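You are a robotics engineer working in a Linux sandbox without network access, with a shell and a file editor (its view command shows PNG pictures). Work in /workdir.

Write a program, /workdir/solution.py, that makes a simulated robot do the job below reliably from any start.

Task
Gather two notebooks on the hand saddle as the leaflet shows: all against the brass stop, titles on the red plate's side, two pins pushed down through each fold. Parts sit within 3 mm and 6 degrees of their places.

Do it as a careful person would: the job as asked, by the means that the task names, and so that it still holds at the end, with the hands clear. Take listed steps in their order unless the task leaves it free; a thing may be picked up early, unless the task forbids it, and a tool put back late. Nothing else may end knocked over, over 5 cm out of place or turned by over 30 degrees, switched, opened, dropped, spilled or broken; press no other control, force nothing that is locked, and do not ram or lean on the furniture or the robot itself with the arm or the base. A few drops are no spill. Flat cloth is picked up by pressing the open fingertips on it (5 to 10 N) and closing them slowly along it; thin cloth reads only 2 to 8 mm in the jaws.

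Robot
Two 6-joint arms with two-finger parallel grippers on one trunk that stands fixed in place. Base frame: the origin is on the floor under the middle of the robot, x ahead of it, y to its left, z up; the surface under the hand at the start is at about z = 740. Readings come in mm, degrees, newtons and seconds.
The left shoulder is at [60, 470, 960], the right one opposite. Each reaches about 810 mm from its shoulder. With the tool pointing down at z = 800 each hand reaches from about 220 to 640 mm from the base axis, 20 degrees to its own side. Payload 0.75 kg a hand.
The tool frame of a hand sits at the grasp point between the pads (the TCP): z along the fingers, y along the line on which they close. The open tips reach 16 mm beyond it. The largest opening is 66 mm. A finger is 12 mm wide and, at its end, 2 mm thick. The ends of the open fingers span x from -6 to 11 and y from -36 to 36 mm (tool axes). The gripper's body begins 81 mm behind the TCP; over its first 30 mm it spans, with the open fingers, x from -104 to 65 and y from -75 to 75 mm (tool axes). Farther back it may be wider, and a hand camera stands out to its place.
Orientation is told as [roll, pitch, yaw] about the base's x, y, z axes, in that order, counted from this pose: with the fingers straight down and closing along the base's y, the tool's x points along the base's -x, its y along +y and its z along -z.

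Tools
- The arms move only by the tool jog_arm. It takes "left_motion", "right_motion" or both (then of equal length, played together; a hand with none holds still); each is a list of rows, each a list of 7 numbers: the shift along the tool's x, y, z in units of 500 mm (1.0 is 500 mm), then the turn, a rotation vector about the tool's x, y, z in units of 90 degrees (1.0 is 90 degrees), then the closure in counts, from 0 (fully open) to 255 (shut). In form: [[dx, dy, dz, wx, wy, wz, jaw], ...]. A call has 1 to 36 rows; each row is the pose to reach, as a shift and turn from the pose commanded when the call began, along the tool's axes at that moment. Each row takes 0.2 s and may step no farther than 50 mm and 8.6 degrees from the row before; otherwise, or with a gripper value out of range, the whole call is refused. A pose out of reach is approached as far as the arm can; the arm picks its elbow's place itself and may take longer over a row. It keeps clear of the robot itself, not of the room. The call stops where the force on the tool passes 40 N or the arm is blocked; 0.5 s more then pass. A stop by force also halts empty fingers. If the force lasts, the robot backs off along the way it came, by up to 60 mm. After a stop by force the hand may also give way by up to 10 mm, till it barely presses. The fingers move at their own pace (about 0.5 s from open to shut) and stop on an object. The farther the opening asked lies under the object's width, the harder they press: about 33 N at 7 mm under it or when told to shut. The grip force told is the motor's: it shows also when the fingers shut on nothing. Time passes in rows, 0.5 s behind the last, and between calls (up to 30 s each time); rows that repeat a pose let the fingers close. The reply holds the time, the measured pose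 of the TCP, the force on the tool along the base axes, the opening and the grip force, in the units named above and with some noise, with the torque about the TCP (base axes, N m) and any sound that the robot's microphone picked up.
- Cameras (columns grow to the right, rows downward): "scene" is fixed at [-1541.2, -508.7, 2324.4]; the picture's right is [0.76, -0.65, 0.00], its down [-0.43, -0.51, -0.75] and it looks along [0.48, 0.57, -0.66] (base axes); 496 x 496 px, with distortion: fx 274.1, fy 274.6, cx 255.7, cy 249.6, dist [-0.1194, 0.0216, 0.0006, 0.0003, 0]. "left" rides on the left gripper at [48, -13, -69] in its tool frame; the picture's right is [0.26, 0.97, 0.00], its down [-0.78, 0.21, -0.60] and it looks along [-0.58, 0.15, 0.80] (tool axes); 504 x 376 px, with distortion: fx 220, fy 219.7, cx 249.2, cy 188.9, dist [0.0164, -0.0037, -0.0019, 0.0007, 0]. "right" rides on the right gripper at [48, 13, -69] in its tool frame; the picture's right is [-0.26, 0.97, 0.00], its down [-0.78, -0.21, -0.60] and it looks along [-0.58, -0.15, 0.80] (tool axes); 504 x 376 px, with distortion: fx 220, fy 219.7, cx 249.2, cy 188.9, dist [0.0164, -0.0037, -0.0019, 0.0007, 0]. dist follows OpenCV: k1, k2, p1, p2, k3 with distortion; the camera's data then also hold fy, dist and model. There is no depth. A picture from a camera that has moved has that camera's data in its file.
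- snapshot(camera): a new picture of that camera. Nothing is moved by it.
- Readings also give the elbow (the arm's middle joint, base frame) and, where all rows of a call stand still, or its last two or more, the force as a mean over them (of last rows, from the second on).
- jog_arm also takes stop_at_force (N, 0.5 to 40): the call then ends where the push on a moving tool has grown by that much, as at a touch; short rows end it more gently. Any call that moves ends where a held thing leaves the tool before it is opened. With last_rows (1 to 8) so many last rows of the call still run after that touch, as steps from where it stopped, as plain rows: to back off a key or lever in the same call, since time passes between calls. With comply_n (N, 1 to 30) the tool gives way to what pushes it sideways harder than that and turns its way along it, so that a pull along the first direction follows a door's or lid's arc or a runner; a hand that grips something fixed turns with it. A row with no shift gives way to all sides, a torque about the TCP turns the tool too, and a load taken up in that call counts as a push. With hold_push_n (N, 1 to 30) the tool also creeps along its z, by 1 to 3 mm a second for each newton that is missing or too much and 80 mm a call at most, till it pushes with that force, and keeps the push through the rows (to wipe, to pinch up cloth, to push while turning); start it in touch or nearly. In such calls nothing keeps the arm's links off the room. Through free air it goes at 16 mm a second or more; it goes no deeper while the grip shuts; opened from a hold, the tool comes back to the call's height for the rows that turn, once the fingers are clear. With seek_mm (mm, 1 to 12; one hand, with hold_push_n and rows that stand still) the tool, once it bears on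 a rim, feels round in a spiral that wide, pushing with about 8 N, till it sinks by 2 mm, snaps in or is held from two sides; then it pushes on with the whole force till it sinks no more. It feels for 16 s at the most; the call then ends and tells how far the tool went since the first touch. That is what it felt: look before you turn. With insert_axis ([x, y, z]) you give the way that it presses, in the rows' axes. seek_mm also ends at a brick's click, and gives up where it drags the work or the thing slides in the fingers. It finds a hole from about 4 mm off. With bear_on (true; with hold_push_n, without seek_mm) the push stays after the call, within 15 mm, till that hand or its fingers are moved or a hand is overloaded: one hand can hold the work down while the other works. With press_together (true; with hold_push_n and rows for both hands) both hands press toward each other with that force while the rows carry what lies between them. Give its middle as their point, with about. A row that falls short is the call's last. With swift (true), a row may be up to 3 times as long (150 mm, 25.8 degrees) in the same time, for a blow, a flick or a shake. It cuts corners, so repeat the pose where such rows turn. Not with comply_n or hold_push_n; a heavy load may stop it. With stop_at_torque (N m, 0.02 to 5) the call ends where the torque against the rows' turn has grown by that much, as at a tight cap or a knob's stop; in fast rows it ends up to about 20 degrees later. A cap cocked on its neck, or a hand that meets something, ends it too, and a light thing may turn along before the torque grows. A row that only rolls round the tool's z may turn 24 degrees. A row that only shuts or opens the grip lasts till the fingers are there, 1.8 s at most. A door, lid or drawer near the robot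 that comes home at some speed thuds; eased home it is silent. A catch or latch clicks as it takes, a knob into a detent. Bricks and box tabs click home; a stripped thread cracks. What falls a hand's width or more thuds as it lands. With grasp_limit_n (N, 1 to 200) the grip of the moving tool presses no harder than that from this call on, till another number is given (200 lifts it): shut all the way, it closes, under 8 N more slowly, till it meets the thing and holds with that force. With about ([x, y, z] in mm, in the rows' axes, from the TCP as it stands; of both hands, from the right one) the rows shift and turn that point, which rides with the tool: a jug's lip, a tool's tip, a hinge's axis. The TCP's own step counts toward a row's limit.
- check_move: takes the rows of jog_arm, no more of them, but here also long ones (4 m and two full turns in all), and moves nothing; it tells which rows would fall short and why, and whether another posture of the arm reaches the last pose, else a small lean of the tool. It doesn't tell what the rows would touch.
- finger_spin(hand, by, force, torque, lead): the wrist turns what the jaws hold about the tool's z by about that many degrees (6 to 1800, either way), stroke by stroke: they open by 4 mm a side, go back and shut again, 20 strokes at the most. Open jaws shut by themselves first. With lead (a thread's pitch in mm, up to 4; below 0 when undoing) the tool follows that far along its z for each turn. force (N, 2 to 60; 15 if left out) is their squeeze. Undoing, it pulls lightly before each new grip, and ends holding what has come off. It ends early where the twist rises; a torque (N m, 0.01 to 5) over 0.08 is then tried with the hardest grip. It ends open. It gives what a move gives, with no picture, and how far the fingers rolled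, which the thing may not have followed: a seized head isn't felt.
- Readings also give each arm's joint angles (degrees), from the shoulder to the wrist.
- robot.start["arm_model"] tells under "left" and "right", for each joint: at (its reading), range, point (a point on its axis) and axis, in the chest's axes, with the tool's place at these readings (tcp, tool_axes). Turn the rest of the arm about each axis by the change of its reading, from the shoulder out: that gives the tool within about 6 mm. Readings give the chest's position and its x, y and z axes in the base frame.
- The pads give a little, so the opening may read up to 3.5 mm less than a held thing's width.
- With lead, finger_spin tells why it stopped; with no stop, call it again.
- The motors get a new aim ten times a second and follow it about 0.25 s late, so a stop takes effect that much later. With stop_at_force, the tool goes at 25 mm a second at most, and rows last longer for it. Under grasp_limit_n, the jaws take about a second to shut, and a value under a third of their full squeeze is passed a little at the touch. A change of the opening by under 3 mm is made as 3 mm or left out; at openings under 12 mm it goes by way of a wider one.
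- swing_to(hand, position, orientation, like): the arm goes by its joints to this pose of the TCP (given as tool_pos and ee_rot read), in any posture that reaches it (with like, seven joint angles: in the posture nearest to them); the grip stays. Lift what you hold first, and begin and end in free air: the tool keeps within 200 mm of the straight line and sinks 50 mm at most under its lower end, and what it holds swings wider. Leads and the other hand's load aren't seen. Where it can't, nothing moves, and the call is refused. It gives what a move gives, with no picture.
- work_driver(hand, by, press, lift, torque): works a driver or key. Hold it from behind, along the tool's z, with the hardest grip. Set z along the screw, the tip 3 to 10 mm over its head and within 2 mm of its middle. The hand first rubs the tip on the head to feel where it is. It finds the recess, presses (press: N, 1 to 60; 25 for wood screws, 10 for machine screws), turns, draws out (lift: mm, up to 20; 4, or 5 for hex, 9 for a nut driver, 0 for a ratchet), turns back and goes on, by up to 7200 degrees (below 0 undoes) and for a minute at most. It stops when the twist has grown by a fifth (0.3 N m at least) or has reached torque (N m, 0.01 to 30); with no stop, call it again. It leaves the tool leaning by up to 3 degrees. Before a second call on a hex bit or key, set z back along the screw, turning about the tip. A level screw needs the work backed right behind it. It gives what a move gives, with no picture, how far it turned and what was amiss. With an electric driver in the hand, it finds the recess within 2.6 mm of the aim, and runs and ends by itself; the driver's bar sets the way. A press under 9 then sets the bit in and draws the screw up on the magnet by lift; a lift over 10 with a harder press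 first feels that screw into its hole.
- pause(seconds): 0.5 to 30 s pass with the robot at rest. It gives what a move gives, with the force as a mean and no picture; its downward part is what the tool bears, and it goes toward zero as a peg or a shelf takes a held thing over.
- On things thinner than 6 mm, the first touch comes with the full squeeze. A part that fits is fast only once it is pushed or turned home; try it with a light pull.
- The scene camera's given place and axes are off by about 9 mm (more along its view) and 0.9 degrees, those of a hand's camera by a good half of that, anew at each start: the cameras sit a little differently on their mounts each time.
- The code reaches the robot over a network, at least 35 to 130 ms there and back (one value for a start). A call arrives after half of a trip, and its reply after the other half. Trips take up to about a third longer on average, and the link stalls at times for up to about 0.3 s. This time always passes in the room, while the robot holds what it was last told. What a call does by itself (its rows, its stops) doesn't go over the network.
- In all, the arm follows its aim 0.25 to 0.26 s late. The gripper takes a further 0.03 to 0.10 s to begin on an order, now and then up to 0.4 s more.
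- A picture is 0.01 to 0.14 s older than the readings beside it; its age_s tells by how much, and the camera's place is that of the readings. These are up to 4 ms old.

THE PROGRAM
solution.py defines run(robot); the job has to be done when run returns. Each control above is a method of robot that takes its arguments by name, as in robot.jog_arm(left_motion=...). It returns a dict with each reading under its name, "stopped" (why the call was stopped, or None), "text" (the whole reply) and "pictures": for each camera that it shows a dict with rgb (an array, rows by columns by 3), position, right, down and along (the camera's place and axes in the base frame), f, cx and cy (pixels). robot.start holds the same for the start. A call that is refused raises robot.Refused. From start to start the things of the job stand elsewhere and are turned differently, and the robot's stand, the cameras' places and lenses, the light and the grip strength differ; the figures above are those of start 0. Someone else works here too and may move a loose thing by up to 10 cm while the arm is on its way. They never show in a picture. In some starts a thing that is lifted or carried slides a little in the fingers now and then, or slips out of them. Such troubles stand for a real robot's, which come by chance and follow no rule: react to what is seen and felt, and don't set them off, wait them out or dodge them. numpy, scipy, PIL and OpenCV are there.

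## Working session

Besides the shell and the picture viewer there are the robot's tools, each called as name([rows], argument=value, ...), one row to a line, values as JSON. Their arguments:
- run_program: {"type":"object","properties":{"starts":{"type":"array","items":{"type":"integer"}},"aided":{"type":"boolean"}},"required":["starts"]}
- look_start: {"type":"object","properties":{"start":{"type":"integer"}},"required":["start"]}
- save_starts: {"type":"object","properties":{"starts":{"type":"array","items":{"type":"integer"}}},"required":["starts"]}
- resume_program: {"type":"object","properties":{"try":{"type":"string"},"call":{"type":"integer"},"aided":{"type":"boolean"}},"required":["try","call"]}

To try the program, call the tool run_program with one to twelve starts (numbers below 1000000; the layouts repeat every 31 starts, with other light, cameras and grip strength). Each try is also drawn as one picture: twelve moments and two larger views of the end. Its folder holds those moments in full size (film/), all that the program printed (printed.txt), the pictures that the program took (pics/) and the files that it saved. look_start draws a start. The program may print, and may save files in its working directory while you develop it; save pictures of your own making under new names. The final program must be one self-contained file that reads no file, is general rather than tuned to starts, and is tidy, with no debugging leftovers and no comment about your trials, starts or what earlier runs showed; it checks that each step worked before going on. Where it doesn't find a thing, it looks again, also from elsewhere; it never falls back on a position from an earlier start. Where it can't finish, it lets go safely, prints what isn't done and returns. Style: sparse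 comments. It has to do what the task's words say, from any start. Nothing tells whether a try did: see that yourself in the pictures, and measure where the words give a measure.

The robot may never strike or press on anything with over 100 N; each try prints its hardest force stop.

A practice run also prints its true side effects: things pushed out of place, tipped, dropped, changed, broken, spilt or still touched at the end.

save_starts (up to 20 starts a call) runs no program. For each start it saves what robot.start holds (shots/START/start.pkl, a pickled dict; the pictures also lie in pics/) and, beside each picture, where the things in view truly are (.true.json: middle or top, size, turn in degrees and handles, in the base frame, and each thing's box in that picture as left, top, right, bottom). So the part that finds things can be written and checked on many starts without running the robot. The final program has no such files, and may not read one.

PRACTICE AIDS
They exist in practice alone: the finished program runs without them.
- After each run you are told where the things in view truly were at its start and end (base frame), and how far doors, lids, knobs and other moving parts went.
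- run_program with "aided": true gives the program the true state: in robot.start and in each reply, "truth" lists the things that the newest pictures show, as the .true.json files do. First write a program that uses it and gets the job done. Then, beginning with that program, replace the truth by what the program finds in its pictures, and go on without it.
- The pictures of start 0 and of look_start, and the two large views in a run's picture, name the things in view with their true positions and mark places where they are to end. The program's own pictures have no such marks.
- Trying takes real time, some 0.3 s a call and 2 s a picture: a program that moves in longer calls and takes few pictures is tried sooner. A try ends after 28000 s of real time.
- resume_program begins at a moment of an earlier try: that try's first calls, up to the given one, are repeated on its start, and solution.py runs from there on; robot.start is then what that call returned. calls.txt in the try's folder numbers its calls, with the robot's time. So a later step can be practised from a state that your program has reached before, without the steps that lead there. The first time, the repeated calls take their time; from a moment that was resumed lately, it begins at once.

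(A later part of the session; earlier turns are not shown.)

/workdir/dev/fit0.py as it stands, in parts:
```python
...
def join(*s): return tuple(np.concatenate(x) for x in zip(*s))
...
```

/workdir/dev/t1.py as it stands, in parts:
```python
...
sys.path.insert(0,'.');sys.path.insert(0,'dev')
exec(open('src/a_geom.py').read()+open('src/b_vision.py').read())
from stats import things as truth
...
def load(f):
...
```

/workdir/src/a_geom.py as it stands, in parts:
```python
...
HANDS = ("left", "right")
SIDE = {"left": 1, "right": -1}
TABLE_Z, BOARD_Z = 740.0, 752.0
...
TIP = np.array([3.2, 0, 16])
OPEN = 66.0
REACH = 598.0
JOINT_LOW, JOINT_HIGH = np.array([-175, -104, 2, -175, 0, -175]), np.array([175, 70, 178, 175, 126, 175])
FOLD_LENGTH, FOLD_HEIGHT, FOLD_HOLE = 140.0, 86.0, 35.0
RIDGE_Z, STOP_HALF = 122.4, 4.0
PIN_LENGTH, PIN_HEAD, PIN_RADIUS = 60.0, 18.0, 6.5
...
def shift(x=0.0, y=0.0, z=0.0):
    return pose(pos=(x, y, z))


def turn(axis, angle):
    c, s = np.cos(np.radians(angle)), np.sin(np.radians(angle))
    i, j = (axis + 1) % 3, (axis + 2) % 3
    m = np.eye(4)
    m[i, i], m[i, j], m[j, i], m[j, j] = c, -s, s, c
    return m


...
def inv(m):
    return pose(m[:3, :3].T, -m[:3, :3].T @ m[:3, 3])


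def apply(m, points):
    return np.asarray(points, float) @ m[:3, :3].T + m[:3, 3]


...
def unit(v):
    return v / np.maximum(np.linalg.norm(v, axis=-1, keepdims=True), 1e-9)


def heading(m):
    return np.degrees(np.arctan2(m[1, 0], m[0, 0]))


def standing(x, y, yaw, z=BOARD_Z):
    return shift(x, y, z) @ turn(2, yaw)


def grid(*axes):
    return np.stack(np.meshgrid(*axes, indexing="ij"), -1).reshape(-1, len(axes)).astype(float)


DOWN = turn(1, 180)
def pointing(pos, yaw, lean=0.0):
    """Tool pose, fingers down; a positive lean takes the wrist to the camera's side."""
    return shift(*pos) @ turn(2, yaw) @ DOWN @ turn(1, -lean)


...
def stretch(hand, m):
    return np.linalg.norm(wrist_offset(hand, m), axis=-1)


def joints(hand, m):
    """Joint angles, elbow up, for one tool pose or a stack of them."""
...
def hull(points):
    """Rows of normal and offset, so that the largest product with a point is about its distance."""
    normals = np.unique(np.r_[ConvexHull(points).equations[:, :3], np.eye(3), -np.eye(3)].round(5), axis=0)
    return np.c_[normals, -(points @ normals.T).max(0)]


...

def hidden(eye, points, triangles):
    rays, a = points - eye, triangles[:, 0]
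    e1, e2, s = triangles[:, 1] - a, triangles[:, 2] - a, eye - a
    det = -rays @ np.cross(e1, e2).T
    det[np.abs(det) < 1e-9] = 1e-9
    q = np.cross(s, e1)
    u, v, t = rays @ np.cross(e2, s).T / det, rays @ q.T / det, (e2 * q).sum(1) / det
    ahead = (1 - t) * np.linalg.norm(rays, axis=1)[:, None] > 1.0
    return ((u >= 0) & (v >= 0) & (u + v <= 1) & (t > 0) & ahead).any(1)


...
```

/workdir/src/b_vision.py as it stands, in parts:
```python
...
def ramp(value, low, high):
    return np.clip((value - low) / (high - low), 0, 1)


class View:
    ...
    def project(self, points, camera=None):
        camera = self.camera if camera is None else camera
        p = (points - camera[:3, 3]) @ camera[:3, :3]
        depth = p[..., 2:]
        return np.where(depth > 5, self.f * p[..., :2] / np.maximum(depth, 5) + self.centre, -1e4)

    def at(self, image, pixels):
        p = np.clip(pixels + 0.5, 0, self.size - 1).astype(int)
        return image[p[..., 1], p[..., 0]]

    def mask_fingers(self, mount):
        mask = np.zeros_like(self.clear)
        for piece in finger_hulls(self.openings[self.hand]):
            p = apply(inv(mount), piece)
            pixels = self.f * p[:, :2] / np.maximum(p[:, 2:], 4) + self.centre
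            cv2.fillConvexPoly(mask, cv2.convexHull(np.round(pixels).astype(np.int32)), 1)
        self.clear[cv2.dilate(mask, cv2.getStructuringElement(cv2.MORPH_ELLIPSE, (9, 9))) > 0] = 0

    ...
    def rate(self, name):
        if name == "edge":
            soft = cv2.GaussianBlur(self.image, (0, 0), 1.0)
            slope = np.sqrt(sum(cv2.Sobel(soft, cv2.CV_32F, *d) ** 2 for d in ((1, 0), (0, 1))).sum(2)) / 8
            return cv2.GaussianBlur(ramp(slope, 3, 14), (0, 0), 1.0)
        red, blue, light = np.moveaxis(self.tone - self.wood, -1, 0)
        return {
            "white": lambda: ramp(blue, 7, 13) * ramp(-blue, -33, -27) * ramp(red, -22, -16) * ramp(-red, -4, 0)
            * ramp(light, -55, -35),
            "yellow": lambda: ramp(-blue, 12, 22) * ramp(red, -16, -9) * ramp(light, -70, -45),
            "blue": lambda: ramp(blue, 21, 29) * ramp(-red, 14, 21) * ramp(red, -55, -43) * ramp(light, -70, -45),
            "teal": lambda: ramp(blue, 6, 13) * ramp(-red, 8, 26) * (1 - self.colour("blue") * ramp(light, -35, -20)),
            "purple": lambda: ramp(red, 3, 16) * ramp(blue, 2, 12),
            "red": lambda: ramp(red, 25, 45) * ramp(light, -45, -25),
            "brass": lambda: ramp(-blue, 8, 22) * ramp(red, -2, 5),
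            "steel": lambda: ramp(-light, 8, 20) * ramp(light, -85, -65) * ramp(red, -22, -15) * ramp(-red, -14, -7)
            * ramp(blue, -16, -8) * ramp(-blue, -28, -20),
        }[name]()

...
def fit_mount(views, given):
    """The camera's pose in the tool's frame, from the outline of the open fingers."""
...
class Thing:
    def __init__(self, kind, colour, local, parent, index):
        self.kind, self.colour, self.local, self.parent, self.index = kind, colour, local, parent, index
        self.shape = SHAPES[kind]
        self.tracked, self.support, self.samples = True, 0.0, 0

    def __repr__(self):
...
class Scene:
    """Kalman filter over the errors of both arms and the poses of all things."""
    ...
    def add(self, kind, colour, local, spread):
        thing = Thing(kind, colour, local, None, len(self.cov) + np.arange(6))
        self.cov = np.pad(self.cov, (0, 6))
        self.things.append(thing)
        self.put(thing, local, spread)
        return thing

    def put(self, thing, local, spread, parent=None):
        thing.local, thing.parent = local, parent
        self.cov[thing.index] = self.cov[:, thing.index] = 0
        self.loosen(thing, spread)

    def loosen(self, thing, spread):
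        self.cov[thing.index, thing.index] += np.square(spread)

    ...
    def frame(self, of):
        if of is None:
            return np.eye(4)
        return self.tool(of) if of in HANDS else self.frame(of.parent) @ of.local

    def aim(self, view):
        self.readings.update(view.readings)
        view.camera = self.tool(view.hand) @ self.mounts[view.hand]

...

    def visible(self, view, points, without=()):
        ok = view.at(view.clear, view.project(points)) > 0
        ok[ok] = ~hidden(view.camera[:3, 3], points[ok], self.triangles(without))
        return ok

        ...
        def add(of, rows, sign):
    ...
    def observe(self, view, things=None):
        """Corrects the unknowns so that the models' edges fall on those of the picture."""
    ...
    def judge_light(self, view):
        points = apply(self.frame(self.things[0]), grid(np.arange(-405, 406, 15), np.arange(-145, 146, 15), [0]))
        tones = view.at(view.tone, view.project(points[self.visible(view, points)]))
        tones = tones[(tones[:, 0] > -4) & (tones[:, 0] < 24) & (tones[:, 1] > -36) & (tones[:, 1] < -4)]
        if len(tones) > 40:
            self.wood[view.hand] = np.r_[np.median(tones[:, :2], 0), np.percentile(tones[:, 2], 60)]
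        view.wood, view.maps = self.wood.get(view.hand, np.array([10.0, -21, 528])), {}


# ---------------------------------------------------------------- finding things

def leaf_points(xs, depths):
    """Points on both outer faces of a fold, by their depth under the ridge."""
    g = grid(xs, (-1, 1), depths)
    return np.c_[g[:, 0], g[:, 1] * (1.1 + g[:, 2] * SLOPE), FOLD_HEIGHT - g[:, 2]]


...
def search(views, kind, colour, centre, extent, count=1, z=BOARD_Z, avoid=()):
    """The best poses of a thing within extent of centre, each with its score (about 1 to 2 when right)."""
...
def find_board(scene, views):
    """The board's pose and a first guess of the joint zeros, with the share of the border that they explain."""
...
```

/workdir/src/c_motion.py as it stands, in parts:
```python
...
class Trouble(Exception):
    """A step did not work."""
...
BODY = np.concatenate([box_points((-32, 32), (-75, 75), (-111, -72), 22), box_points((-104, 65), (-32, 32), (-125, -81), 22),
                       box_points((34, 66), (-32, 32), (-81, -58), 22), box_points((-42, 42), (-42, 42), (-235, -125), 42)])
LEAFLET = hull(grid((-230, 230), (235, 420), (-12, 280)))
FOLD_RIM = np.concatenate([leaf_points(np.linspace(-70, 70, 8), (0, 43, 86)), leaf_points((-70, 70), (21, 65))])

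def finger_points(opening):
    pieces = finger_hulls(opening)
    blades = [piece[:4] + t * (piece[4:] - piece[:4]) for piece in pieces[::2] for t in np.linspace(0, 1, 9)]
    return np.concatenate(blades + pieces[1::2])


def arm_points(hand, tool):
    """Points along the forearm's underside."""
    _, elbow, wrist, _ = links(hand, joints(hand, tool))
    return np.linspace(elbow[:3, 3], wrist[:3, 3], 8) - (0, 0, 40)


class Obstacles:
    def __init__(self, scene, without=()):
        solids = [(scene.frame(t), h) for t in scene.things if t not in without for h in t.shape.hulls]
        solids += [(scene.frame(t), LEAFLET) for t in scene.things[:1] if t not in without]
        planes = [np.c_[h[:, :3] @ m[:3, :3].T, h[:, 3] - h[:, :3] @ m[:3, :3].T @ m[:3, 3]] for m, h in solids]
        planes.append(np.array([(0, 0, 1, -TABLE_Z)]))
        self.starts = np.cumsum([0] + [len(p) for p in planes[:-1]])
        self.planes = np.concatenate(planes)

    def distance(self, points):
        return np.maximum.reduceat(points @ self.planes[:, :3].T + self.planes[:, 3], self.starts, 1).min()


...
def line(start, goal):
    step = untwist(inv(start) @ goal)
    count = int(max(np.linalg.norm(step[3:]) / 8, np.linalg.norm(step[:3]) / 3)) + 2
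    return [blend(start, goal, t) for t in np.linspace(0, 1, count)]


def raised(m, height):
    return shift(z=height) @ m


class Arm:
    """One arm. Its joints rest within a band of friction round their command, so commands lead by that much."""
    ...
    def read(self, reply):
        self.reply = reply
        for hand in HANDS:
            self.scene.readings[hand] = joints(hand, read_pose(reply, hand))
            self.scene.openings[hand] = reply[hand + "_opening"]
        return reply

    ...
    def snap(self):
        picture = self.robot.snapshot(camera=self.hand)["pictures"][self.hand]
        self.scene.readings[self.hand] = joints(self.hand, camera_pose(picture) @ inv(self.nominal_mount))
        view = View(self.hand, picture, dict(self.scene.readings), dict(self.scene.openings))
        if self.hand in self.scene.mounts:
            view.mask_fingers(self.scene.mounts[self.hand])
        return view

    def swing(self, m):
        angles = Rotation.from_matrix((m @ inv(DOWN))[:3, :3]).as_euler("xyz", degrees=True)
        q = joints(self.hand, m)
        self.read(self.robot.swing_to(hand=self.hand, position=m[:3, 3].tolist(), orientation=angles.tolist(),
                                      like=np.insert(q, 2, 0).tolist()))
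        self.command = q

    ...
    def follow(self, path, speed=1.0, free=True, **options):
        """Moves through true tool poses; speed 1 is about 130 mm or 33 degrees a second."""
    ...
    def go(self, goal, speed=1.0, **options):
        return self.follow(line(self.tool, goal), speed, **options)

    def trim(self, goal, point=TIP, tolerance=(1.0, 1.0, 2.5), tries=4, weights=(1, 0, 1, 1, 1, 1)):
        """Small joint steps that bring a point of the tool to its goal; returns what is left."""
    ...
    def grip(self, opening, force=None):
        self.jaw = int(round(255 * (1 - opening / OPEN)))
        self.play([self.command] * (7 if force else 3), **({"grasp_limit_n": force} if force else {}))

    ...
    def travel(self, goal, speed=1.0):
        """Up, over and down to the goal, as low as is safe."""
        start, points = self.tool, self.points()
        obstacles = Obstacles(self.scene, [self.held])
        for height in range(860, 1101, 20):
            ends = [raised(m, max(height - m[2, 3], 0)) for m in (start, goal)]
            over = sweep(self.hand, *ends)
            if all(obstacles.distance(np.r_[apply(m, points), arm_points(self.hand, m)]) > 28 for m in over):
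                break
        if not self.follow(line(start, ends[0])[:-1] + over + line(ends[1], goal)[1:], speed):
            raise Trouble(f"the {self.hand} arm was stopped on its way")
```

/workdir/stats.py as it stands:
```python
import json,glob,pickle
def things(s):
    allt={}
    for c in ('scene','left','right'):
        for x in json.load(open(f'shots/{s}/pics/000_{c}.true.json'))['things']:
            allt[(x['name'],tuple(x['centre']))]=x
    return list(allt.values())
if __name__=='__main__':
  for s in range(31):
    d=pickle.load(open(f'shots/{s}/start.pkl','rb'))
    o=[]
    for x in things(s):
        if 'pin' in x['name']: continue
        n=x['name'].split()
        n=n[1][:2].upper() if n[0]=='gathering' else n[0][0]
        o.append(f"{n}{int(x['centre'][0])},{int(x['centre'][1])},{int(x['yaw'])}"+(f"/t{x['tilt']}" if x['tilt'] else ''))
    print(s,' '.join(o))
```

View /tmp/a.png

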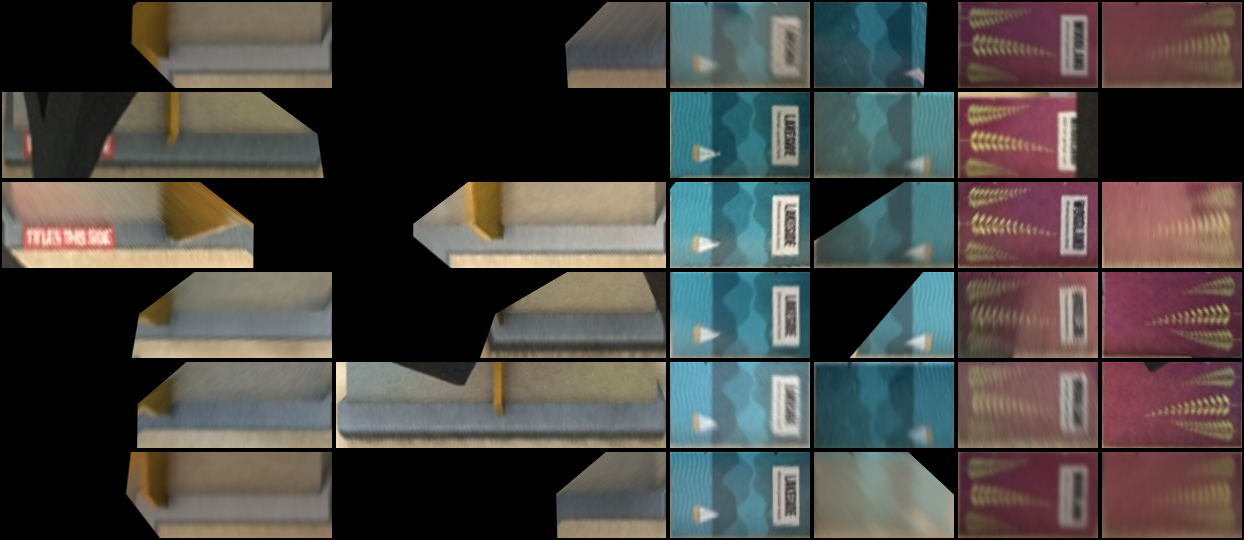

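```bash
cd /workdir && python3 - <<'E'
s=open('src/b_vision.py').read()
s=s.replace('''            "brass": lambda''','''            "label": lambda: ramp(blue, 5, 11) * ramp(red, -24, -17) * ramp(-red, -7, -1),
            "plate": lambda: ramp(red, 6, 14) * ramp(blue, -2, 5),
            "brass": lambda''')
s=s.replace("self.tracked, self.support, self.samples = True, 0.0, 0","self.tracked, self.support, self.samples = True, 0.0, 0\n        self.facing = 0.0")
s=s.replace('''# ---------------------------------------------------------------- finding things
''','''    def colour_share(self, view, thing, points, colour):
        """Mean suitability of the visible ones among a thing's points, and their share."""
        points = apply(self.frame(thing), points)
        seen = points[self.visible(view, points)]
        return (view.at(view.colour(colour), view.project(seen)).mean() if len(seen) else 0.0), len(seen) / len(points)

    def judge_facing(self, view, thing):
        """Adds to the evidence that the title or the red plate lies on the thing's -y side."""
        if thing.kind == "saddle":
            points, normal, colour = grid(np.arange(-138, -55, 4), (-44, -48, -52), [12.7]), (0, 0, 1), "plate"
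        else:
            points, normal, colour = leaf_points(np.arange(35, 57, 3), np.arange(18, 54, 5)), (0, -0.94, 0.34), "label"
            points = points[points[:, 1] < 0] - (0, 0.5, 0)
        for sign, side in ((1, np.eye(4)), (-1, turn(2, 180))):
            sight = apply(inv(self.frame(thing) @ side), view.camera[:3, 3]) - points.mean(0)
            clarity = min(max(unit(sight) @ normal - 0.15, 0) * 600 / np.linalg.norm(sight), 1)
            shown, share = self.colour_share(view, thing, apply(side, points), colour)
            thing.facing += sign * clarity * share * np.clip((shown - 0.3) / 0.3, -0.7, 1)


# ---------------------------------------------------------------- finding things
''').replace("np.array([10.0, -21, 528])), {}\n\n\n    def","np.array([10.0, -21, 528])), {}\n\n    def")
open('src/b_vision.py','w').write(s)
E
cat > src/d_plan.py <<'E'

# ---------------------------------------------------------------- choosing grasps

PINCH_DEPTH = 18.0
FOLD_OPENING = 56.0


def strain(hand, tools):
    """How awkward each tool pose is; infinite where the arm cannot take it."""
    q, reach = joints(hand, tools), stretch(hand, tools)
    room = np.minimum(q - JOINT_LOW, JOINT_HIGH - q).min(-1)
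    cost = (np.maximum(reach - 575, 0) / 16) ** 2 + (np.maximum(20 - room, 0) / 10) ** 2
    return np.where((reach < REACH) & (room > 6), cost, np.inf)


def fold_grasps():
    """Tool poses in a fold's frame, and what speaks against each."""
    rows = grid(np.arange(-60, 61, 5), np.arange(-20, 21, 4), np.arange(-45, 46, 15), (0, 180))
    poses = np.array([shift(offset, 0, FOLD_HEIGHT - PINCH_DEPTH) @ turn(0, across) @ turn(1, along) @ turn(2, side)
                      @ DOWN @ shift(*-TIP) for along, across, offset, side in rows])
    return poses, (rows[:, 0] / 28) ** 2 + (rows[:, 1] / 7) ** 2 + (rows[:, 2] / 28) ** 2


GRASPS, GRASP_COSTS = fold_grasps()


def clearance(hand, tool, opening, obstacles, others):
    """Least room round the hand: the body to everything, the fingers to all but what they work on."""
    body = np.r_[apply(tool, BODY), arm_points(hand, tool)]
    return min(obstacles.distance(body) - 4, others.distance(apply(tool, finger_points(opening))))


def crowding(room):
    return np.inf if room < 5 else (max(18 - room, 0) / 7) ** 2


def plan_carry(scene, fold, start, goals, hands=HANDS, bound=14.0):
    """The cheapest cost, hand, grasp and goal that take a fold from start to one of the goals."""
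    rest, on_saddle = Obstacles(scene, [fold]), goals[0][2, 3] > BOARD_Z + 20
    stack = [t for t in scene.things if t.parent and t.parent not in HANDS]
    beside = Obstacles(scene, [fold] + stack, trimmed=True)
    own = Obstacles.of(fold.shape, np.eye(4))
    options = []
    for hand in hands:
        pick = GRASP_COSTS + strain(hand, start @ GRASPS)
        for goal in goals:
            cost = pick + strain(hand, goal @ GRASPS)
            if on_saddle:
                stop = apply(inv(goal), scene.frame(scene.things[1])[:3, 3])
                cost = cost + 1.2 * (GRASPS[:, 0, 0] * stop[0] < 0)
            options += [(cost[k], hand, k, goal) for k in np.argsort(cost)[:400] if cost[k] < bound]
    best = (bound, None, None, None)
    for cost, hand, k, goal in sorted(options, key=lambda option: option[0]):
        if cost >= best[0]:
            break
        cost += crowding(own.distance(apply(GRASPS[k], BODY)) + 2)
        for place in (start, goal):
            if cost < best[0]:
                cost += crowding(clearance(hand, place @ GRASPS[k], FOLD_OPENING, rest, beside))
        if cost < best[0]:
            best = (cost, hand, GRASPS[k], goal)
    return best


def plan_relay(scene, fold, goals):
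    """As plan_carry, but to a free place on the board from which the fold can reach a goal."""
    start, board = scene.frame(fold), scene.frame(scene.things[0])
    rest = Obstacles(scene, [fold, scene.things[0]])
    few, few_costs = GRASPS[GRASP_COSTS < 4], GRASP_COSTS[GRASP_COSTS < 4]
    picks = {hand: few_costs + strain(hand, start @ few) for hand in HANDS}
    ends = {hand: np.min([GRASP_COSTS + strain(hand, goal @ GRASPS) for goal in goals], 0) for hand in HANDS}
    likely = {hand: np.argsort(ends[hand])[:150] for hand in HANDS}
    places = []
    for x, y, yaw in grid(np.arange(-340, 341, 40), np.arange(-115, 116, 38), np.arange(0, 180, 30)):
        place = board @ standing(x, y, yaw, 0)
        rim = apply(place, FOLD_RIM)
        if (np.abs(apply(inv(board), rim)[:, :2]) > (412, 152)).any():
            continue
        room = rest.distance(rim + (0, 0, 40 * (rim[:, 2] < BOARD_Z + 5).any()) * 0)
        for place in (place, place @ turn(2, 180)) if room > 20 else ():
            first = min((picks[hand] + strain(hand, place @ few)).min() for hand in HANDS)
            second = min((ends[hand][k] + strain(hand, place @ GRASPS[k])).min() for hand, k in likely.items())
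            places.append((first + second + max(50 - room, 0) / 20, place))
    best = (np.inf, None, None, None)
    for guess, place in sorted(places, key=lambda item: item[0])[:10]:
        if guess < best[0]:
            first, second = plan_carry(scene, fold, start, [place]), plan_carry(scene, fold, place, goals, bound=30)
            if first[1] and second[1] and first[0] + second[0] < best[0]:
                best = (first[0] + second[0],) + first[1:]
    return best
E
python3 - <<'E'
s=open('/workdir/src/d_plan.py').read()
s=s.replace("rest.distance(rim + (0, 0, 40 * (rim[:, 2] < BOARD_Z + 5).any()) * 0)","rest.distance(rim[rim[:, 2] > BOARD_Z + 30])  - 15")
s=s.replace("room = rest.distance(rim[rim[:, 2] > BOARD_Z + 30])  - 15","room = rest.distance(rim)")
s=s.replace('''    rest, on_saddle = Obstacles(scene, [fold]), goals[0][2, 3] > BOARD_Z + 20
    stack = [t for t in scene.things if t.parent and t.parent not in HANDS]
    beside = Obstacles(scene, [fold] + stack, trimmed=True)
    own = Obstacles.of(fold.shape, np.eye(4))
''','''    saddle, on_saddle = scene.things[1], goals[0][2, 3] > BOARD_Z + 20
    rest = Obstacles(scene.solids([fold]))
    beside = Obstacles([solid for solid in scene.solids([fold] + [t for t in scene.things if t.parent is saddle])
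                        if solid[1] is not saddle.shape.hulls[1]])
    own = Obstacles([(np.eye(4), fold.shape.hulls[0])])
''').replace("scene.frame(scene.things[1])[:3, 3]","scene.frame(saddle)[:3, 3]")
s=s.replace("rest = Obstacles(scene, [fold, scene.things[0]])","rest = Obstacles([solid for solid in scene.solids([fold, scene.things[0]]) if solid[1] is not TABLE])")
open('/workdir/src/d_plan.py','w').write(s)
s=open('/workdir/src/c_motion.py').read()
s=s.replace('''    def __init__(self, scene, without=()):
        solids = [(scene.frame(t), h) for t in scene.things if t not in without for h in t.shape.hulls]
        solids += [(scene.frame(t), LEAFLET) for t in scene.things[:1] if t not in without]
''','''    def __init__(self, solids):
''').replace("        planes.append(np.array([(0, 0, 1, -TABLE_Z)]))\n","").replace("LEAFLET = hull(grid((-230, 230), (235, 420), (-12, 280)))\n","")
s=s.replace("Obstacles(self.scene, [self.held])","Obstacles(self.scene.solids([self.held]))")
open('/workdir/src/c_motion.py','w').write(s)
s=open('/workdir/src/a_geom.py').read()
s=s.replace('''

def hidden(''','''TABLE = np.array([(0, 0, 1, -TABLE_Z)])
LEAFLET = hull(grid((-230, 230), (235, 420), (-12, 280)))
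PIN_SHAFT = hull(grid((-10, 10), (-10, 10), (-PIN_LENGTH, -38)))


def hidden(''')
open('/workdir/src/a_geom.py','w').write(s)
s=open('/workdir/src/b_vision.py').read()
s=s.replace('''    def visible(self''','''    def solids(self, without=()):
        """Poses and convex hulls of all that the hands must keep clear of."""
        things = [t for t in self.things if t not in without]
        return ([(self.frame(t), h) for t in things for h in t.shape.hulls]
                + [(self.frame(t), PIN_SHAFT) for t in things if t.kind == "pin" and t.parent is None]
                + [(self.frame(self.things[0]), LEAFLET), (np.eye(4), TABLE)])

    def visible(self''')
open('/workdir/src/b_vision.py','w').write(s)
E
cat > src/e_job.py <<'E'

# ---------------------------------------------------------------- the job

LAYERS = (("section", "white", "white"), ("section", "yellow", "yellow"), ("section", "blue", "blue"),
          ("cover", "teal", "purple"))
SEAT_HEIGHTS = (39.0, 41.5, 44.0, 46.5)
FOLD_CENTRE = STOP_HALF + FOLD_LENGTH / 2
FOLD_GRIP = 10
LOOSE = {"saddle": (0.05, 0.05, 2, 4, 4, 0.1), "pin": (2, 2, 0, 3, 3, 1), "section": (3, 2, 2, 3, 3, 2),
         "cover": (3, 2, 2, 3, 3, 2)}


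def outlooks(hand):
    g = SIDE[hand]
    return [pointing((330, 300 * g, 1090), 5 * g, -10), pointing((480, 330 * g, 1080), 5 * g, -15),
            pointing((400, 330 * g, 1080), -70 * g, -10), pointing((370, 90 * g, 1050), -10 * g)]


def parking(hand):
    return pointing((300, 430 * SIDE[hand], 1080), 0)


class Job:
    def __init__(self, robot):
        self.robot, self.scene = robot, Scene()
        self.arms = {hand: Arm(robot, self.scene, hand) for hand in HANDS}
        self.board = self.saddle = None
        self.stacks = {-1: [], 1: []}

    def look(self, arm):
        view = arm.snap()
        self.scene.observe(view)
        return view

    def park(self, arm):
        if np.linalg.norm(arm.tool[:3, 3] - parking(arm.hand)[:3, 3]) > 60:
            arm.travel(parking(arm.hand), 1.2)

    def take_over(self, hand):
        for other in self.arms.values():
            if other.hand != hand:
                self.park(other)
        return self.arms[hand]

    def survey(self):
        scene, views = self.scene, []
        self.arms["right"].swing(parking("right"))
        for arm in self.arms.values():
            own = []
            for m in outlooks(arm.hand):
                arm.swing(m)
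                own.append(arm.snap())
            arm.swing(parking(arm.hand))
            scene.mounts[arm.hand], _ = fit_mount(own, arm.nominal_mount)
            for view in own:
                view.mask_fingers(scene.mounts[arm.hand])
            views += own
        now = dict(scene.readings)
        self.board = scene.add("board", "wood", find_board(scene, views)[0], (0.03, 0.03, 3, 10, 10, 0.1))
        doubt = scene.cov.copy()
        for view in views:
            scene.observe(view)
        for view in views:
            scene.aim(view)
        wanted = [("saddle", "steel", 1), ("section", "white", 2), ("section", "yellow", 2), ("section", "blue", 2),
                  ("cover", "teal", 1), ("cover", "purple", 1), ("pin", "red", 4)]
        for kind, colour, count in wanted:
            z = BOARD_Z + PIN_LENGTH * (kind == "pin")
            for score, m in search(views, kind, colour, self.board.local[:2, 3], (260, 520), count, z):
                scene.add(kind, colour, m, LOOSE[kind])
        self.saddle = scene.things[1]
        scene.cov[:len(doubt), :len(doubt)] = doubt
        for view in views:
            scene.observe(view)
        for view in views:
            scene.aim(view)
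            for thing in scene.things:
                if thing.kind in ("saddle", "cover"):
                    scene.judge_facing(view, thing)
        scene.readings.update(now)
        note("facing", [round(t.facing, 1) for t in scene.things if t.kind in ("saddle", "cover")])
        for thing in scene.things:
            if thing.facing < 0:
                scene.turn_round(thing)

    def seat(self, half, layer):
        return shift(half * FOLD_CENTRE, 0, SEAT_HEIGHTS[layer])

    def goals(self, fold, half, layer):
        place = self.scene.frame(self.saddle) @ self.seat(half, layer)
        return [place] if fold.kind == "cover" else [place, place @ turn(2, 180)]

    def pick_fold(self, arm, fold, grasp):
        scene = self.scene
        arm.jaw = int(255 * (1 - FOLD_OPENING / OPEN))
        arm.travel(raised(scene.frame(fold) @ grasp, 70))
        for height in (32, 0):
            scene.loosen(fold, (1, 1, 1, 2, 2, 1))
            self.look(arm)
            check("pick", self, fold)
            arm.go(raised(scene.frame(fold) @ grasp, height), 0.5)
        miss = arm.trim(scene.frame(fold) @ grasp, tolerance=(1.5, 1.5, 2.5), tries=2)
        arm.grip(0, FOLD_GRIP)
        note("grip", arm.opening, miss)
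        local = inv(arm.tool) @ scene.frame(fold)
        local[1, 3] -= apply(local, (apply(grasp, TIP)[0], 0, FOLD_HEIGHT - PINCH_DEPTH))[1]
        scene.put(fold, local, (3, 2, 2, 1.5, 1.5, 1.5), arm.hand)
        arm.held = fold
        arm.go(raised(arm.tool, 45), 0.5)
        self.look(arm)
        check("held", self, fold)

    def hang(self, arm, fold, half, layer, goal):
        scene = self.scene
        seat = self.seat(half, layer)
        if (inv(scene.frame(self.saddle)) @ goal)[0, 0] < 0:
            seat = seat @ turn(2, 180)

        def tool(gap, height):
            return scene.frame(self.saddle) @ shift(half * gap, 0, height) @ seat @ inv(fold.local)

        arm.travel(tool(22, 105))
        self.look(arm)
        check("over", self, fold)
        arm.follow(line(arm.tool, tool(18, 70)) + line(tool(18, 70), tool(12, 30))[1:], 0.5)
        self.look(arm)
        check("near", self, fold)
        arm.go(tool(8, 6), 0.3)
        arm.trim(tool(8, 6), tolerance=(1.5, 1.5, 3), tries=1)
        self.look(arm)
        check("low", self, fold)
        arm.follow(line(arm.tool, tool(3, 0)) + line(tool(3, 0), tool(-4, -3))[1:], 0.2, free=False)
        check("pushed", self, fold)
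        arm.grip(FOLD_OPENING)
        arm.held = None
        scene.put(fold, shift(half * 0.5) @ seat, (0.5, 0.5, 0.3, 1.5, 0.3, 1.5), self.saddle)
        for lower in self.stacks[half]:
            lower.tracked = False
        self.stacks[half].append(fold)
        arm.go(raised(arm.tool, 60), 0.6)
        self.look(arm)
        check("left", self, fold)

    def set_down(self, arm, fold, place):
        arm.travel(raised(place @ inv(fold.local), 40))
        self.look(arm)
        arm.go(raised(place @ inv(fold.local), -2), 0.3, free=False)
        arm.grip(FOLD_OPENING)
        arm.held = None
        self.scene.put(fold, place, (1, 1, 3, 4, 4, 1))
        arm.go(raised(arm.tool, 60), 0.6)
        self.look(arm)
        check("set", self, fold)

    def gather(self, fold, half, layer):
        scene = self.scene
        for _ in range(4):
            goals = self.goals(fold, half, layer)
            plan = plan_carry(scene, fold, scene.frame(fold), goals, bound=30)
            relay = plan_relay(scene, fold, goals) if plan[0] > 4 else plan
            direct = plan[1] and plan[0] <= relay[0] + 2
            cost, hand, grasp, goal = plan if direct else relay
            note("plan", fold, half, hand, round(plan[0], 1), round(relay[0], 1), describe(grasp))
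            if not hand:
                raise Trouble(f"the {fold} cannot be reached")
            arm = self.take_over(hand)
            self.pick_fold(arm, fold, grasp)
            if direct:
                return self.hang(arm, fold, half, layer, goal)
            self.set_down(arm, fold, goal)

    def work(self):
        self.survey()
        scene = self.scene
        for layer, (kind, *colours) in enumerate(LAYERS):
            left_half = 1 if scene.frame(self.saddle)[1, 0] > 0 else -1
            for half in (left_half, -left_half)[::1 if layer % 2 else -1]:
                loose = [t for t in scene.things if t.colour == colours[half > 0] and t.parent is None]
                fold = max(loose, key=lambda t: scene.frame(t)[1, 3] * half * left_half)
                self.gather(fold, half, layer)
        for arm in self.arms.values():
            self.park(arm)


def run(robot):
    Job(robot).work()
E
python3 - <<'E'
s=open('/workdir/src/b_vision.py').read()
s=s.replace('''    def loosen(self''','''    def turn_round(self, thing):
        flip = np.array([-1, -1, 1, -1, -1, 1])
        thing.local, thing.facing = thing.local @ turn(2, 180), -thing.facing
        self.cov[thing.index] *= flip[:, None]
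        self.cov[:, thing.index] *= flip

    def loosen(self''')
open('/workdir/src/b_vision.py','w').write(s)
E
cat > dev/tail.py <<'E'

# ---- dev harness
import pickle, os, sys, traceback, time
np.set_printoptions(suppress=True,precision=1,linewidth=200,floatmode='fixed')
REC=None
def note(*a): print(f"[{len(REC.log)}]",*a)
def describe(g):
    if g is None: return ''
    z=-g[:3,2]; return f"along{np.degrees(np.arcsin(z[0])):.0f} across{np.degrees(np.arctan2(z[1],z[2])):.0f} off{apply(g,TIP)[0]:.0f} cam{np.sign(g[0,0]):+.0f}"
def true_thing(thing,sc):
    c=apply(sc.frame(thing),(0,0,{'saddle':72,'pin':-30,'board':5}.get(thing.kind,43)))
    L=[x for x in REC.truth if x['name'].endswith(thing.kind) and (thing.kind in('saddle','board') or thing.colour in x['name'])]
    return min(L,key=lambda x:np.linalg.norm(x['centre']-c)) if L else None
def check(tag,job,thing):
    sc=job.scene; S=sc.frame(job.saddle); m=inv(S)@sc.frame(thing); k={'pin':-30}.get(thing.kind,43)
    o=f"{tag} {thing.colour} sup{thing.support:.2f}/{thing.samples} S{job.saddle.support:.2f}/{job.saddle.samples} est{apply(m,(0,0,k))} rpy{(Rotation.from_matrix(m[:3,:3]).as_euler('xyz',degrees=True)+90)%180-90}"
    t,s=true_thing(thing,sc),true_thing(job.saddle,sc)
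    if t and s:
        yaw=s['yaw']+180*(np.cos(np.radians(s['yaw']-heading(S)))<0)
        o+=f" true{apply(inv(standing(*s['centre'][:2],yaw)),t['centre'])} y{(t['yaw']-yaw+90)%180-90:.0f} t{t['tilt']}"
    for h in HANDS:
        if job.arms[h].held: o+=f" F{job.arms[h].force} o{job.arms[h].opening}"
    note(o)
    if HOOK: HOOK(tag,job,thing)
HOOK=None
def _pack(r):
    r=dict(r)
    if r.get('pictures'): r['pictures']={k:dict(v,rgb=cv2.imencode('.png',np.asarray(v['rgb']))[1]) for k,v in r['pictures'].items()}
    return r
def _unpack(r):
    r=dict(r)
    if r.get('pictures'): r['pictures']={k:dict(v,rgb=cv2.imdecode(v['rgb'],1)) for k,v in r['pictures'].items()}
    return r
class EndOfLog(BaseException): pass
class Recorder:
    def __init__(s,robot,old=None,n=None):
        s.r=robot; s.log=[]; s.old=old['log'][:n] if old else []; s.truth=[]
        s.start=_unpack(old['start']) if old else robot.start
        s.Refused=robot.Refused if robot else type('Refused',(Exception,),{})
    def __getattr__(s,name):
        def call(**kw):
            k=len(s.log)
            if k<len(s.old):
                if s.old[k][0]!=name: print('DIVERGED at',k,s.old[k][0],name); raise EndOfLog
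                s.log.append(s.old[k]); r=s.old[k][2]
                if isinstance(r,str): raise s.Refused(r)
                r=_unpack(r)
            else:
                if s.r is None: raise EndOfLog
                try: r=getattr(s.r,name)(**kw)
                except s.Refused as e: s.log.append((name,kw,str(e))); note('REFUSED',name,e); raise
                s.log.append((name,kw,_pack(r)))
            if r.get('stopped'): note('STOPPED',r['stopped'])
            if r.get('truth') and name=='snapshot':
                t=r['truth']; s.truth=t['things'] if isinstance(t,dict) else t
            return r
        return call
_run=run
def run(robot):
    global REC
    REC=Recorder(robot,*((pickle.load(open(REPLAY[0],'rb')),REPLAY[1]) if REPLAY else ()))
    t0=time.process_time()
    try: _run(REC)
    except EndOfLog: pass
    except Exception: traceback.print_exc(file=sys.stdout)
    finally:
        note('cpu',round(time.process_time()-t0))
        if robot: pickle.dump(dict(start=_pack(REC.start),log=REC.log),open('log.pkl','wb'))
E
cat > dev/build.py <<'E'
# python3 dev/build.py [log.pkl N] [extra.py]: dev build; python3 dev/build.py final: clean build
import sys,glob,re,os
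def source(): return ''.join(open(f).read() for f in sorted(glob.glob('/workdir/src/*.py')))
def dev(replay=None,extra=''): return source()+extra+open('/workdir/dev/tail.py').read()+f"REPLAY={replay!r}\n"
if __name__=='__main__':
    a=sys.argv[1:]
    if a==['final']: s=re.sub(r'(?m)^ *(note|check)\(.*\n','',source())
    else:
        extra=open(a.pop()).read() if a and a[-1].endswith('.py') else ''
        s=dev((os.path.abspath(a[0]),int(a[1])) if a else None,extra)
    open('/workdir/solution.py','w').write(s); compile(s,'s','exec')
E
cat > dev/t2.py <<'E'
# planner on true layouts
import sys,time; sys.path[:0]=['.','dev']
import build; exec(build.dev())
from stats import things as truth
for s in map(int,sys.argv[1:]) if sys.argv[1:] else range(31):
    t0=time.time(); sc=Scene(); th=truth(s); o=[]
    for kind in ('board','saddle','section','cover','pin'):
        for x in th:
            if x['name'].endswith(kind): sc.add(kind,x['name'].split()[0],standing(*x['centre'][:2],x['yaw'],812 if kind=='pin' else 752),np.ones(6))
    job=Job.__new__(Job); job.scene=sc; job.saddle=sc.things[1]
    for layer,(kind,*colours) in enumerate(LAYERS):
        lh=1 if sc.frame(job.saddle)[1,0]>0 else -1
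        for half in (lh,-lh)[::1 if layer%2 else -1]:
            fold=max([t for t in sc.things if t.colour==colours[half>0] and t.parent is None],key=lambda t:sc.frame(t)[1,3]*half*lh)
            goals=job.goals(fold,half,layer); txt=fold.colour[0]
            for _ in range(3):
                plan=plan_carry(sc,fold,sc.frame(fold),goals,bound=30); relay=plan_relay(sc,fold,goals) if plan[0]>4 else plan
                direct=plan[1] and plan[0]<=relay[0]+2; c,h,g,goal=plan if direct else relay
                if not h: txt+='FAIL'; break
                d=[int(x) for x in __import__('re').findall(r'-?\d+',describe(g))]
                txt+=f"{h[0].upper()}{c:.0f}"+(f"({d[0]},{d[1]},{d[2]})" if c>2.5 and direct else '')
                if direct: break
                fold.local=goal; txt+='>'
            sc.put(fold,job.seat(half,layer),np.ones(6),job.saddle); o.append(txt)
    print(s,' '.join(o),f"{time.time()-t0:.0f}s")
E
OMP_NUM_THREADS=1 python3 dev/t2.py
```

```text
0 wR1 wL0 yL0 yR1 bR1 bL0 tL0 pR1 0s
1 wR3(-30,8,-15) wL0 yL1 yR3(-30,8,-15) bR3(30,-8,15) bL0 pR1>L1 tL4>R4(-35,8,-15) 2s
2 wR2 wL0 yL0 yR2 bR2 bL0 tL0 pR2 0s
3 wR1 wL1 yL1 yR0 bR0 bL1 tL1 pR0 0s
4 wR0 wL1 yL1 yR0 bR0 bL1 tL1 pR0 0s
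5 wR8>L7(-30,-8,-45) wL0 yL0 yL6(30,4,45) bR6>L6(-30,-4,-45) bL0 pR1>L1 tL6(30,4,45) 9s
6 wR2 wL6(-30,-12,-15) yL6(-30,-12,-15) yR2 bR2 bL6(-30,-12,-15) tL6(-30,-12,-15) pR2 1s
7 wR1 wL0 yL1 yR1 bR1 bL0 tL0 pR1 0s
8 wR2 wL1 yL1 yR3(30,-4,15) bR2 bL1 tL1 pR2>R2 1s
9 wR4(25,-8,15) wL0 yL0 yR4(20,-12,0) bR4(-20,12,0) bL0 tL0 pR4(20,-12,0) 0s
10 wR1 wL1 yL1 yR1 bR1 bL1 tL1 pR1 0s
11 wR1 wL4(-20,-12,0) yL4(20,12,0) yR1 bR1 bL4(-20,-12,0) pR4>L4(20,12,15) tL2>R1 4s
12 wR1 wL0 yL0 yR1 bR1 bL0 tL0 pR1 0s
13 wR1 wL0 yL0 yR1 bR1 bL0 pR1>L1 tL3(30,0,30) 1s
14 wFAIL wL5(-25,-12,-15) yL6(-15,-16,0) yL14(-30,-20,-30) bR14>L14(30,20,30) bL6(-25,-12,-15) tL6(-25,-12,-15) pR14>L14(-30,-20,-30) 6s
15 wR2 wL3(-15,-8,0) yL3(15,8,0) yR1 bR1 bL3(-15,-8,0) tL3(-15,-8,0) pR1 0s
16 wR1 wL0 yL0 yR0 bR0 bL0 tL0 pR0 0s
17 wR9(45,-12,30) wL1 yL1 yR9(45,-12,30) bR9(45,-12,30) bL1 tL1 pR9(45,-12,30) 5s
18 wR12>L11(40,0,45) wL0 yL1 yL9(-35,-4,-45) bR9>L9(-40,0,-45) bL0 pR1>L1 tL9(35,4,45) 12s
19 wR1 wL0 yL0 yL1 bR1 bL0 pR1>L1 tL1 1s
20 wR0 wL0 yL0 yR0 bR0 bL0 tL0 pR0 0s
21 wR0 wL1 yL1 yR0 bR0 bL1 tL1 pR0 0s
22 wR3(-30,0,-15) wL0 yL0 yR1 bR1 bL0 tL0 pR1 0s
23 wR6(35,-8,30) wL0 yL0 yL6(-30,-8,-45) bR5(45,-8,15) bL0 tL0 pR5(45,-8,15) 4s
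24 wR1 wL3(-15,-8,0) yL3(-15,-8,0) yR1 bR1 bL3(-15,-8,0) pR3>L3(20,8,15) tL2>R2 3s
25 wR1 wL0 yL0 yR1 bR1 bL0 tL0 pR1 0s
26 wR1 wL3(30,8,15) yL3(-30,-8,-15) yR0 bR0 bL4(45,4,15) pR4>L4(35,8,15) tL2>R0 6s
27 wR1 wL0 yL0 yR1 bR1 bL0 tL0 pR1 0s
28 wR0 wL0 yL0 yR0 bR0 bL0 tL0 pR0 0s
29 wR1 wL0 yL1 yR1 bR1 bL0 tL0 pR1 0s
30 wR1 wL0 yL0 yR1 bR1 bL0 tL0 pR1 0s
```

```bash
cd /workdir && python3 dev/build.py && echo ok
```

```text
ok
```

run_program(starts=[0], aided=true)

```text
start 0: the program ran to its end; ended at 323 s after 179 calls; force stops 0; side effects: none; picture: runs/010_start0/film.png
truly, at the start (base frame, mm): gathering saddle middle [511.0, 14.0, 824.0], turned -89.0 degrees; white folded section middle [342.0, 332.0, 795.0], turned -89.0 degrees; white folded section middle [601.0, -355.0, 795.0], turned -39.0 degrees; yellow folded section middle [341.0, -108.0, 795.0], turned 42.0 degrees; yellow folded section middle [594.0, 333.0, 795.0], turned 75.0 degrees; blue folded section middle [447.0, 303.0, 795.0], turned -89.0 degrees; blue folded section middle [350.0, -308.0, 795.0], turned -89.0 degrees; teal folded cover middle [344.0, 162.0, 795.0], turned -89.0 degrees; purple folded cover middle [455.0, -277.0, 795.0], turned -89.0 degrees; red register pin middle [324.0, 35.0, 782.0], turned -89.0 degrees; red register pin middle [325.0, -15.0, 782.0], turned -89.0 degrees; red register pin middle [379.0, 36.0, 782.0], turned -89.0 degrees; red register pin middle [380.0, -14.0, 782.0], turned -89.0 degrees; gathering board middle [451.0, 13.0, 757.0], turned -89.0 degrees
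truly, at the end (base frame, mm): gathering saddle middle [511.0, 14.0, 824.0], turned -89.0 degrees; white folded section middle [510.0, 88.0, 836.0], turned 91.0 degrees; white folded section middle [512.0, -60.0, 836.0], turned 91.0 degrees; yellow folded section middle [512.0, -66.0, 840.0], turned -89.0 degrees; blue folded section middle [510.0, 96.0, 844.0], turned 91.0 degrees; blue folded section middle [512.0, -66.0, 844.0], turned 91.0 degrees; teal folded cover middle [510.0, 95.0, 848.0], turned -89.0 degrees; purple folded cover middle [512.0, -69.0, 848.0], turned -89.0 degrees; red register pin middle [325.0, 35.0, 782.0], turned -89.0 degrees; red register pin middle [325.0, -15.0, 782.0], turned -89.0 degrees; red register pin middle [380.0, 36.0, 782.0], turned -89.0 degrees; red register pin middle [380.0, -14.0, 782.0], turned -89.0 degrees; address label middle [519.0, 705.0, 816.0], turned -90.0 degrees
truly, parts that move: brown mailer right inner wall turns from 90 (shut) to 0 (open) degrees: -0 at the start, -0 to -0 on the way, -0 at the end
2.0   0.4  92.0] y0 t0 F[-5.7  6.0 -0.1] o16.1
[137] pushed blue sup1.00/62 S0.92/79 est[-80.3   1.8  90.3] rpy[-0.6  0.8  0.5] true[-82.0   0.4  92.0] y0 t0 F[-18.0  16.1   9.6] o16.6
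[140] left blue sup0.60/70 S0.90/105 est[-76.2   0.3  91.0] rpy[-0.3 -0.1  0.0] true[-82.0   0.4  92.0] y0 t0
[140] plan teal cover -1 left 0.2 0.2 along-10 across-0 off0 cam+1
[142] pick teal sup1.00/65 S0.67/61 est[-149.7 -165.5   43.0] rpy[-0.0 -0.2 -0.0] true[-150.9 -164.4   43.0] y0 t0
[144] pick teal sup1.00/72 S0.84/58 est[-149.6 -165.4   43.5] rpy[-0.0 -0.3  0.0] true[-150.9 -164.4   43.0] y0 t0
[146] grip 15.4 [-0.6  0.3 -1.4]
[148] held teal sup1.00/63 S0.91/57 est[-153.5 -166.0   87.1] rpy[ 0.2 -0.1  0.1] true[-153.9 -164.3   87.0] y0 t0 F[ 1.0 -1.1 -4.0] o15.4
[150] over teal sup1.00/63 S1.00/20 est[-98.1   0.8 194.8] rpy[ 0.2 -0.3  0.1] true[-97.0   1.7 195.0] y0 t0 F[ 1.2 -1.2  3.0] o15.4
[152] near teal sup0.86/63 S0.97/76 est[-84.8  -1.6 119.1] rpy[0.1 0.1 0.1] true[-83.0  -1.6 119.0] y0 t1 F[ 0.6 -0.8  1.7] o15.4
[155] low teal sup0.83/63 S0.91/79 est[-82.2   0.2  95.1] rpy[ 0.2 -0.2  0.1] true[-81.0   0.4  95.0] y0 t0 F[ 4.4 -2.2  6.9] o15.4
[156] pushed teal sup0.83/63 S0.91/79 est[-80.2   2.4  94.3] rpy[-0.6  0.5  0.7] true[-81.0   0.4  95.0] y0 t0 F[-17.4  16.9  12.5] o16.1
[159] left teal sup1.00/5 S0.89/109 est[-75.5   0.2  89.2] rpy[-0.2 -0.1  0.1] true[-81.0   0.4  96.0] y0 t0
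[159] plan purple cover 1 right 0.3 0.3 along15 across-0 off0 cam-1
[162] pick purple sup0.96/68 S0.00/0 est[290.3 -60.0  42.9] rpy[-0.2  0.2  0.0] true[290.0 -61.1  43.0] y0 t0
[164] pick purple sup0.96/77 S0.00/0 est[290.1 -60.0  43.0] rpy[-0.2  0.0 -0.0] true[290.0 -61.1  43.0] y0 t0
[166] grip 16.2 [ 0.4 -0.7 -0.3]
[168] held purple sup1.00/66 S0.00/0 est[292.2 -62.9  86.2] rpy[-0.1 -0.0  0.1] true[291.9 -64.1  86.0] y0 t0 F[ 0.9  0.7 -4.9] o16.2
[170] over purple sup1.00/66 S1.00/24 est[ 96.1  -0.1 195.2] rpy[0.3 0.1 0.3] true[ 96.0  -0.7 195.0] y0 t0 F[0.9 0.3 3.4] o16.2
[172] near purple sup0.88/66 S0.99/72 est[ 85.1   1.0 120.5] rpy[-0.3  0.3  0.1] true[ 85.0   0.5 121.0] y0 t0 F[1.5 1.2 2.1] o16.2
[174] low purple sup0.97/65 S0.89/80 est[83.6  0.1 95.8] rpy[ 0.1 -0.1 -0.1] true[84.0 -0.5 96.0] y0 t0 F[0.7 1.6 2.8] o16.2
[175] pushed purple sup0.97/65 S0.89/80 est[78.7  1.0 93.7] rpy[-0.7 -0.5 -0.7] true[84.0 -0.5 96.0] y0 t0 F[-20.4 -18.7  11.1] o16.9
[178] left purple sup1.00/33 S0.89/126 est[76.0  0.5 89.6] rpy[-0.1  0.3 -0.1] true[83.0 -0.4 96.0] y0 t0
[179] cpu 17
```

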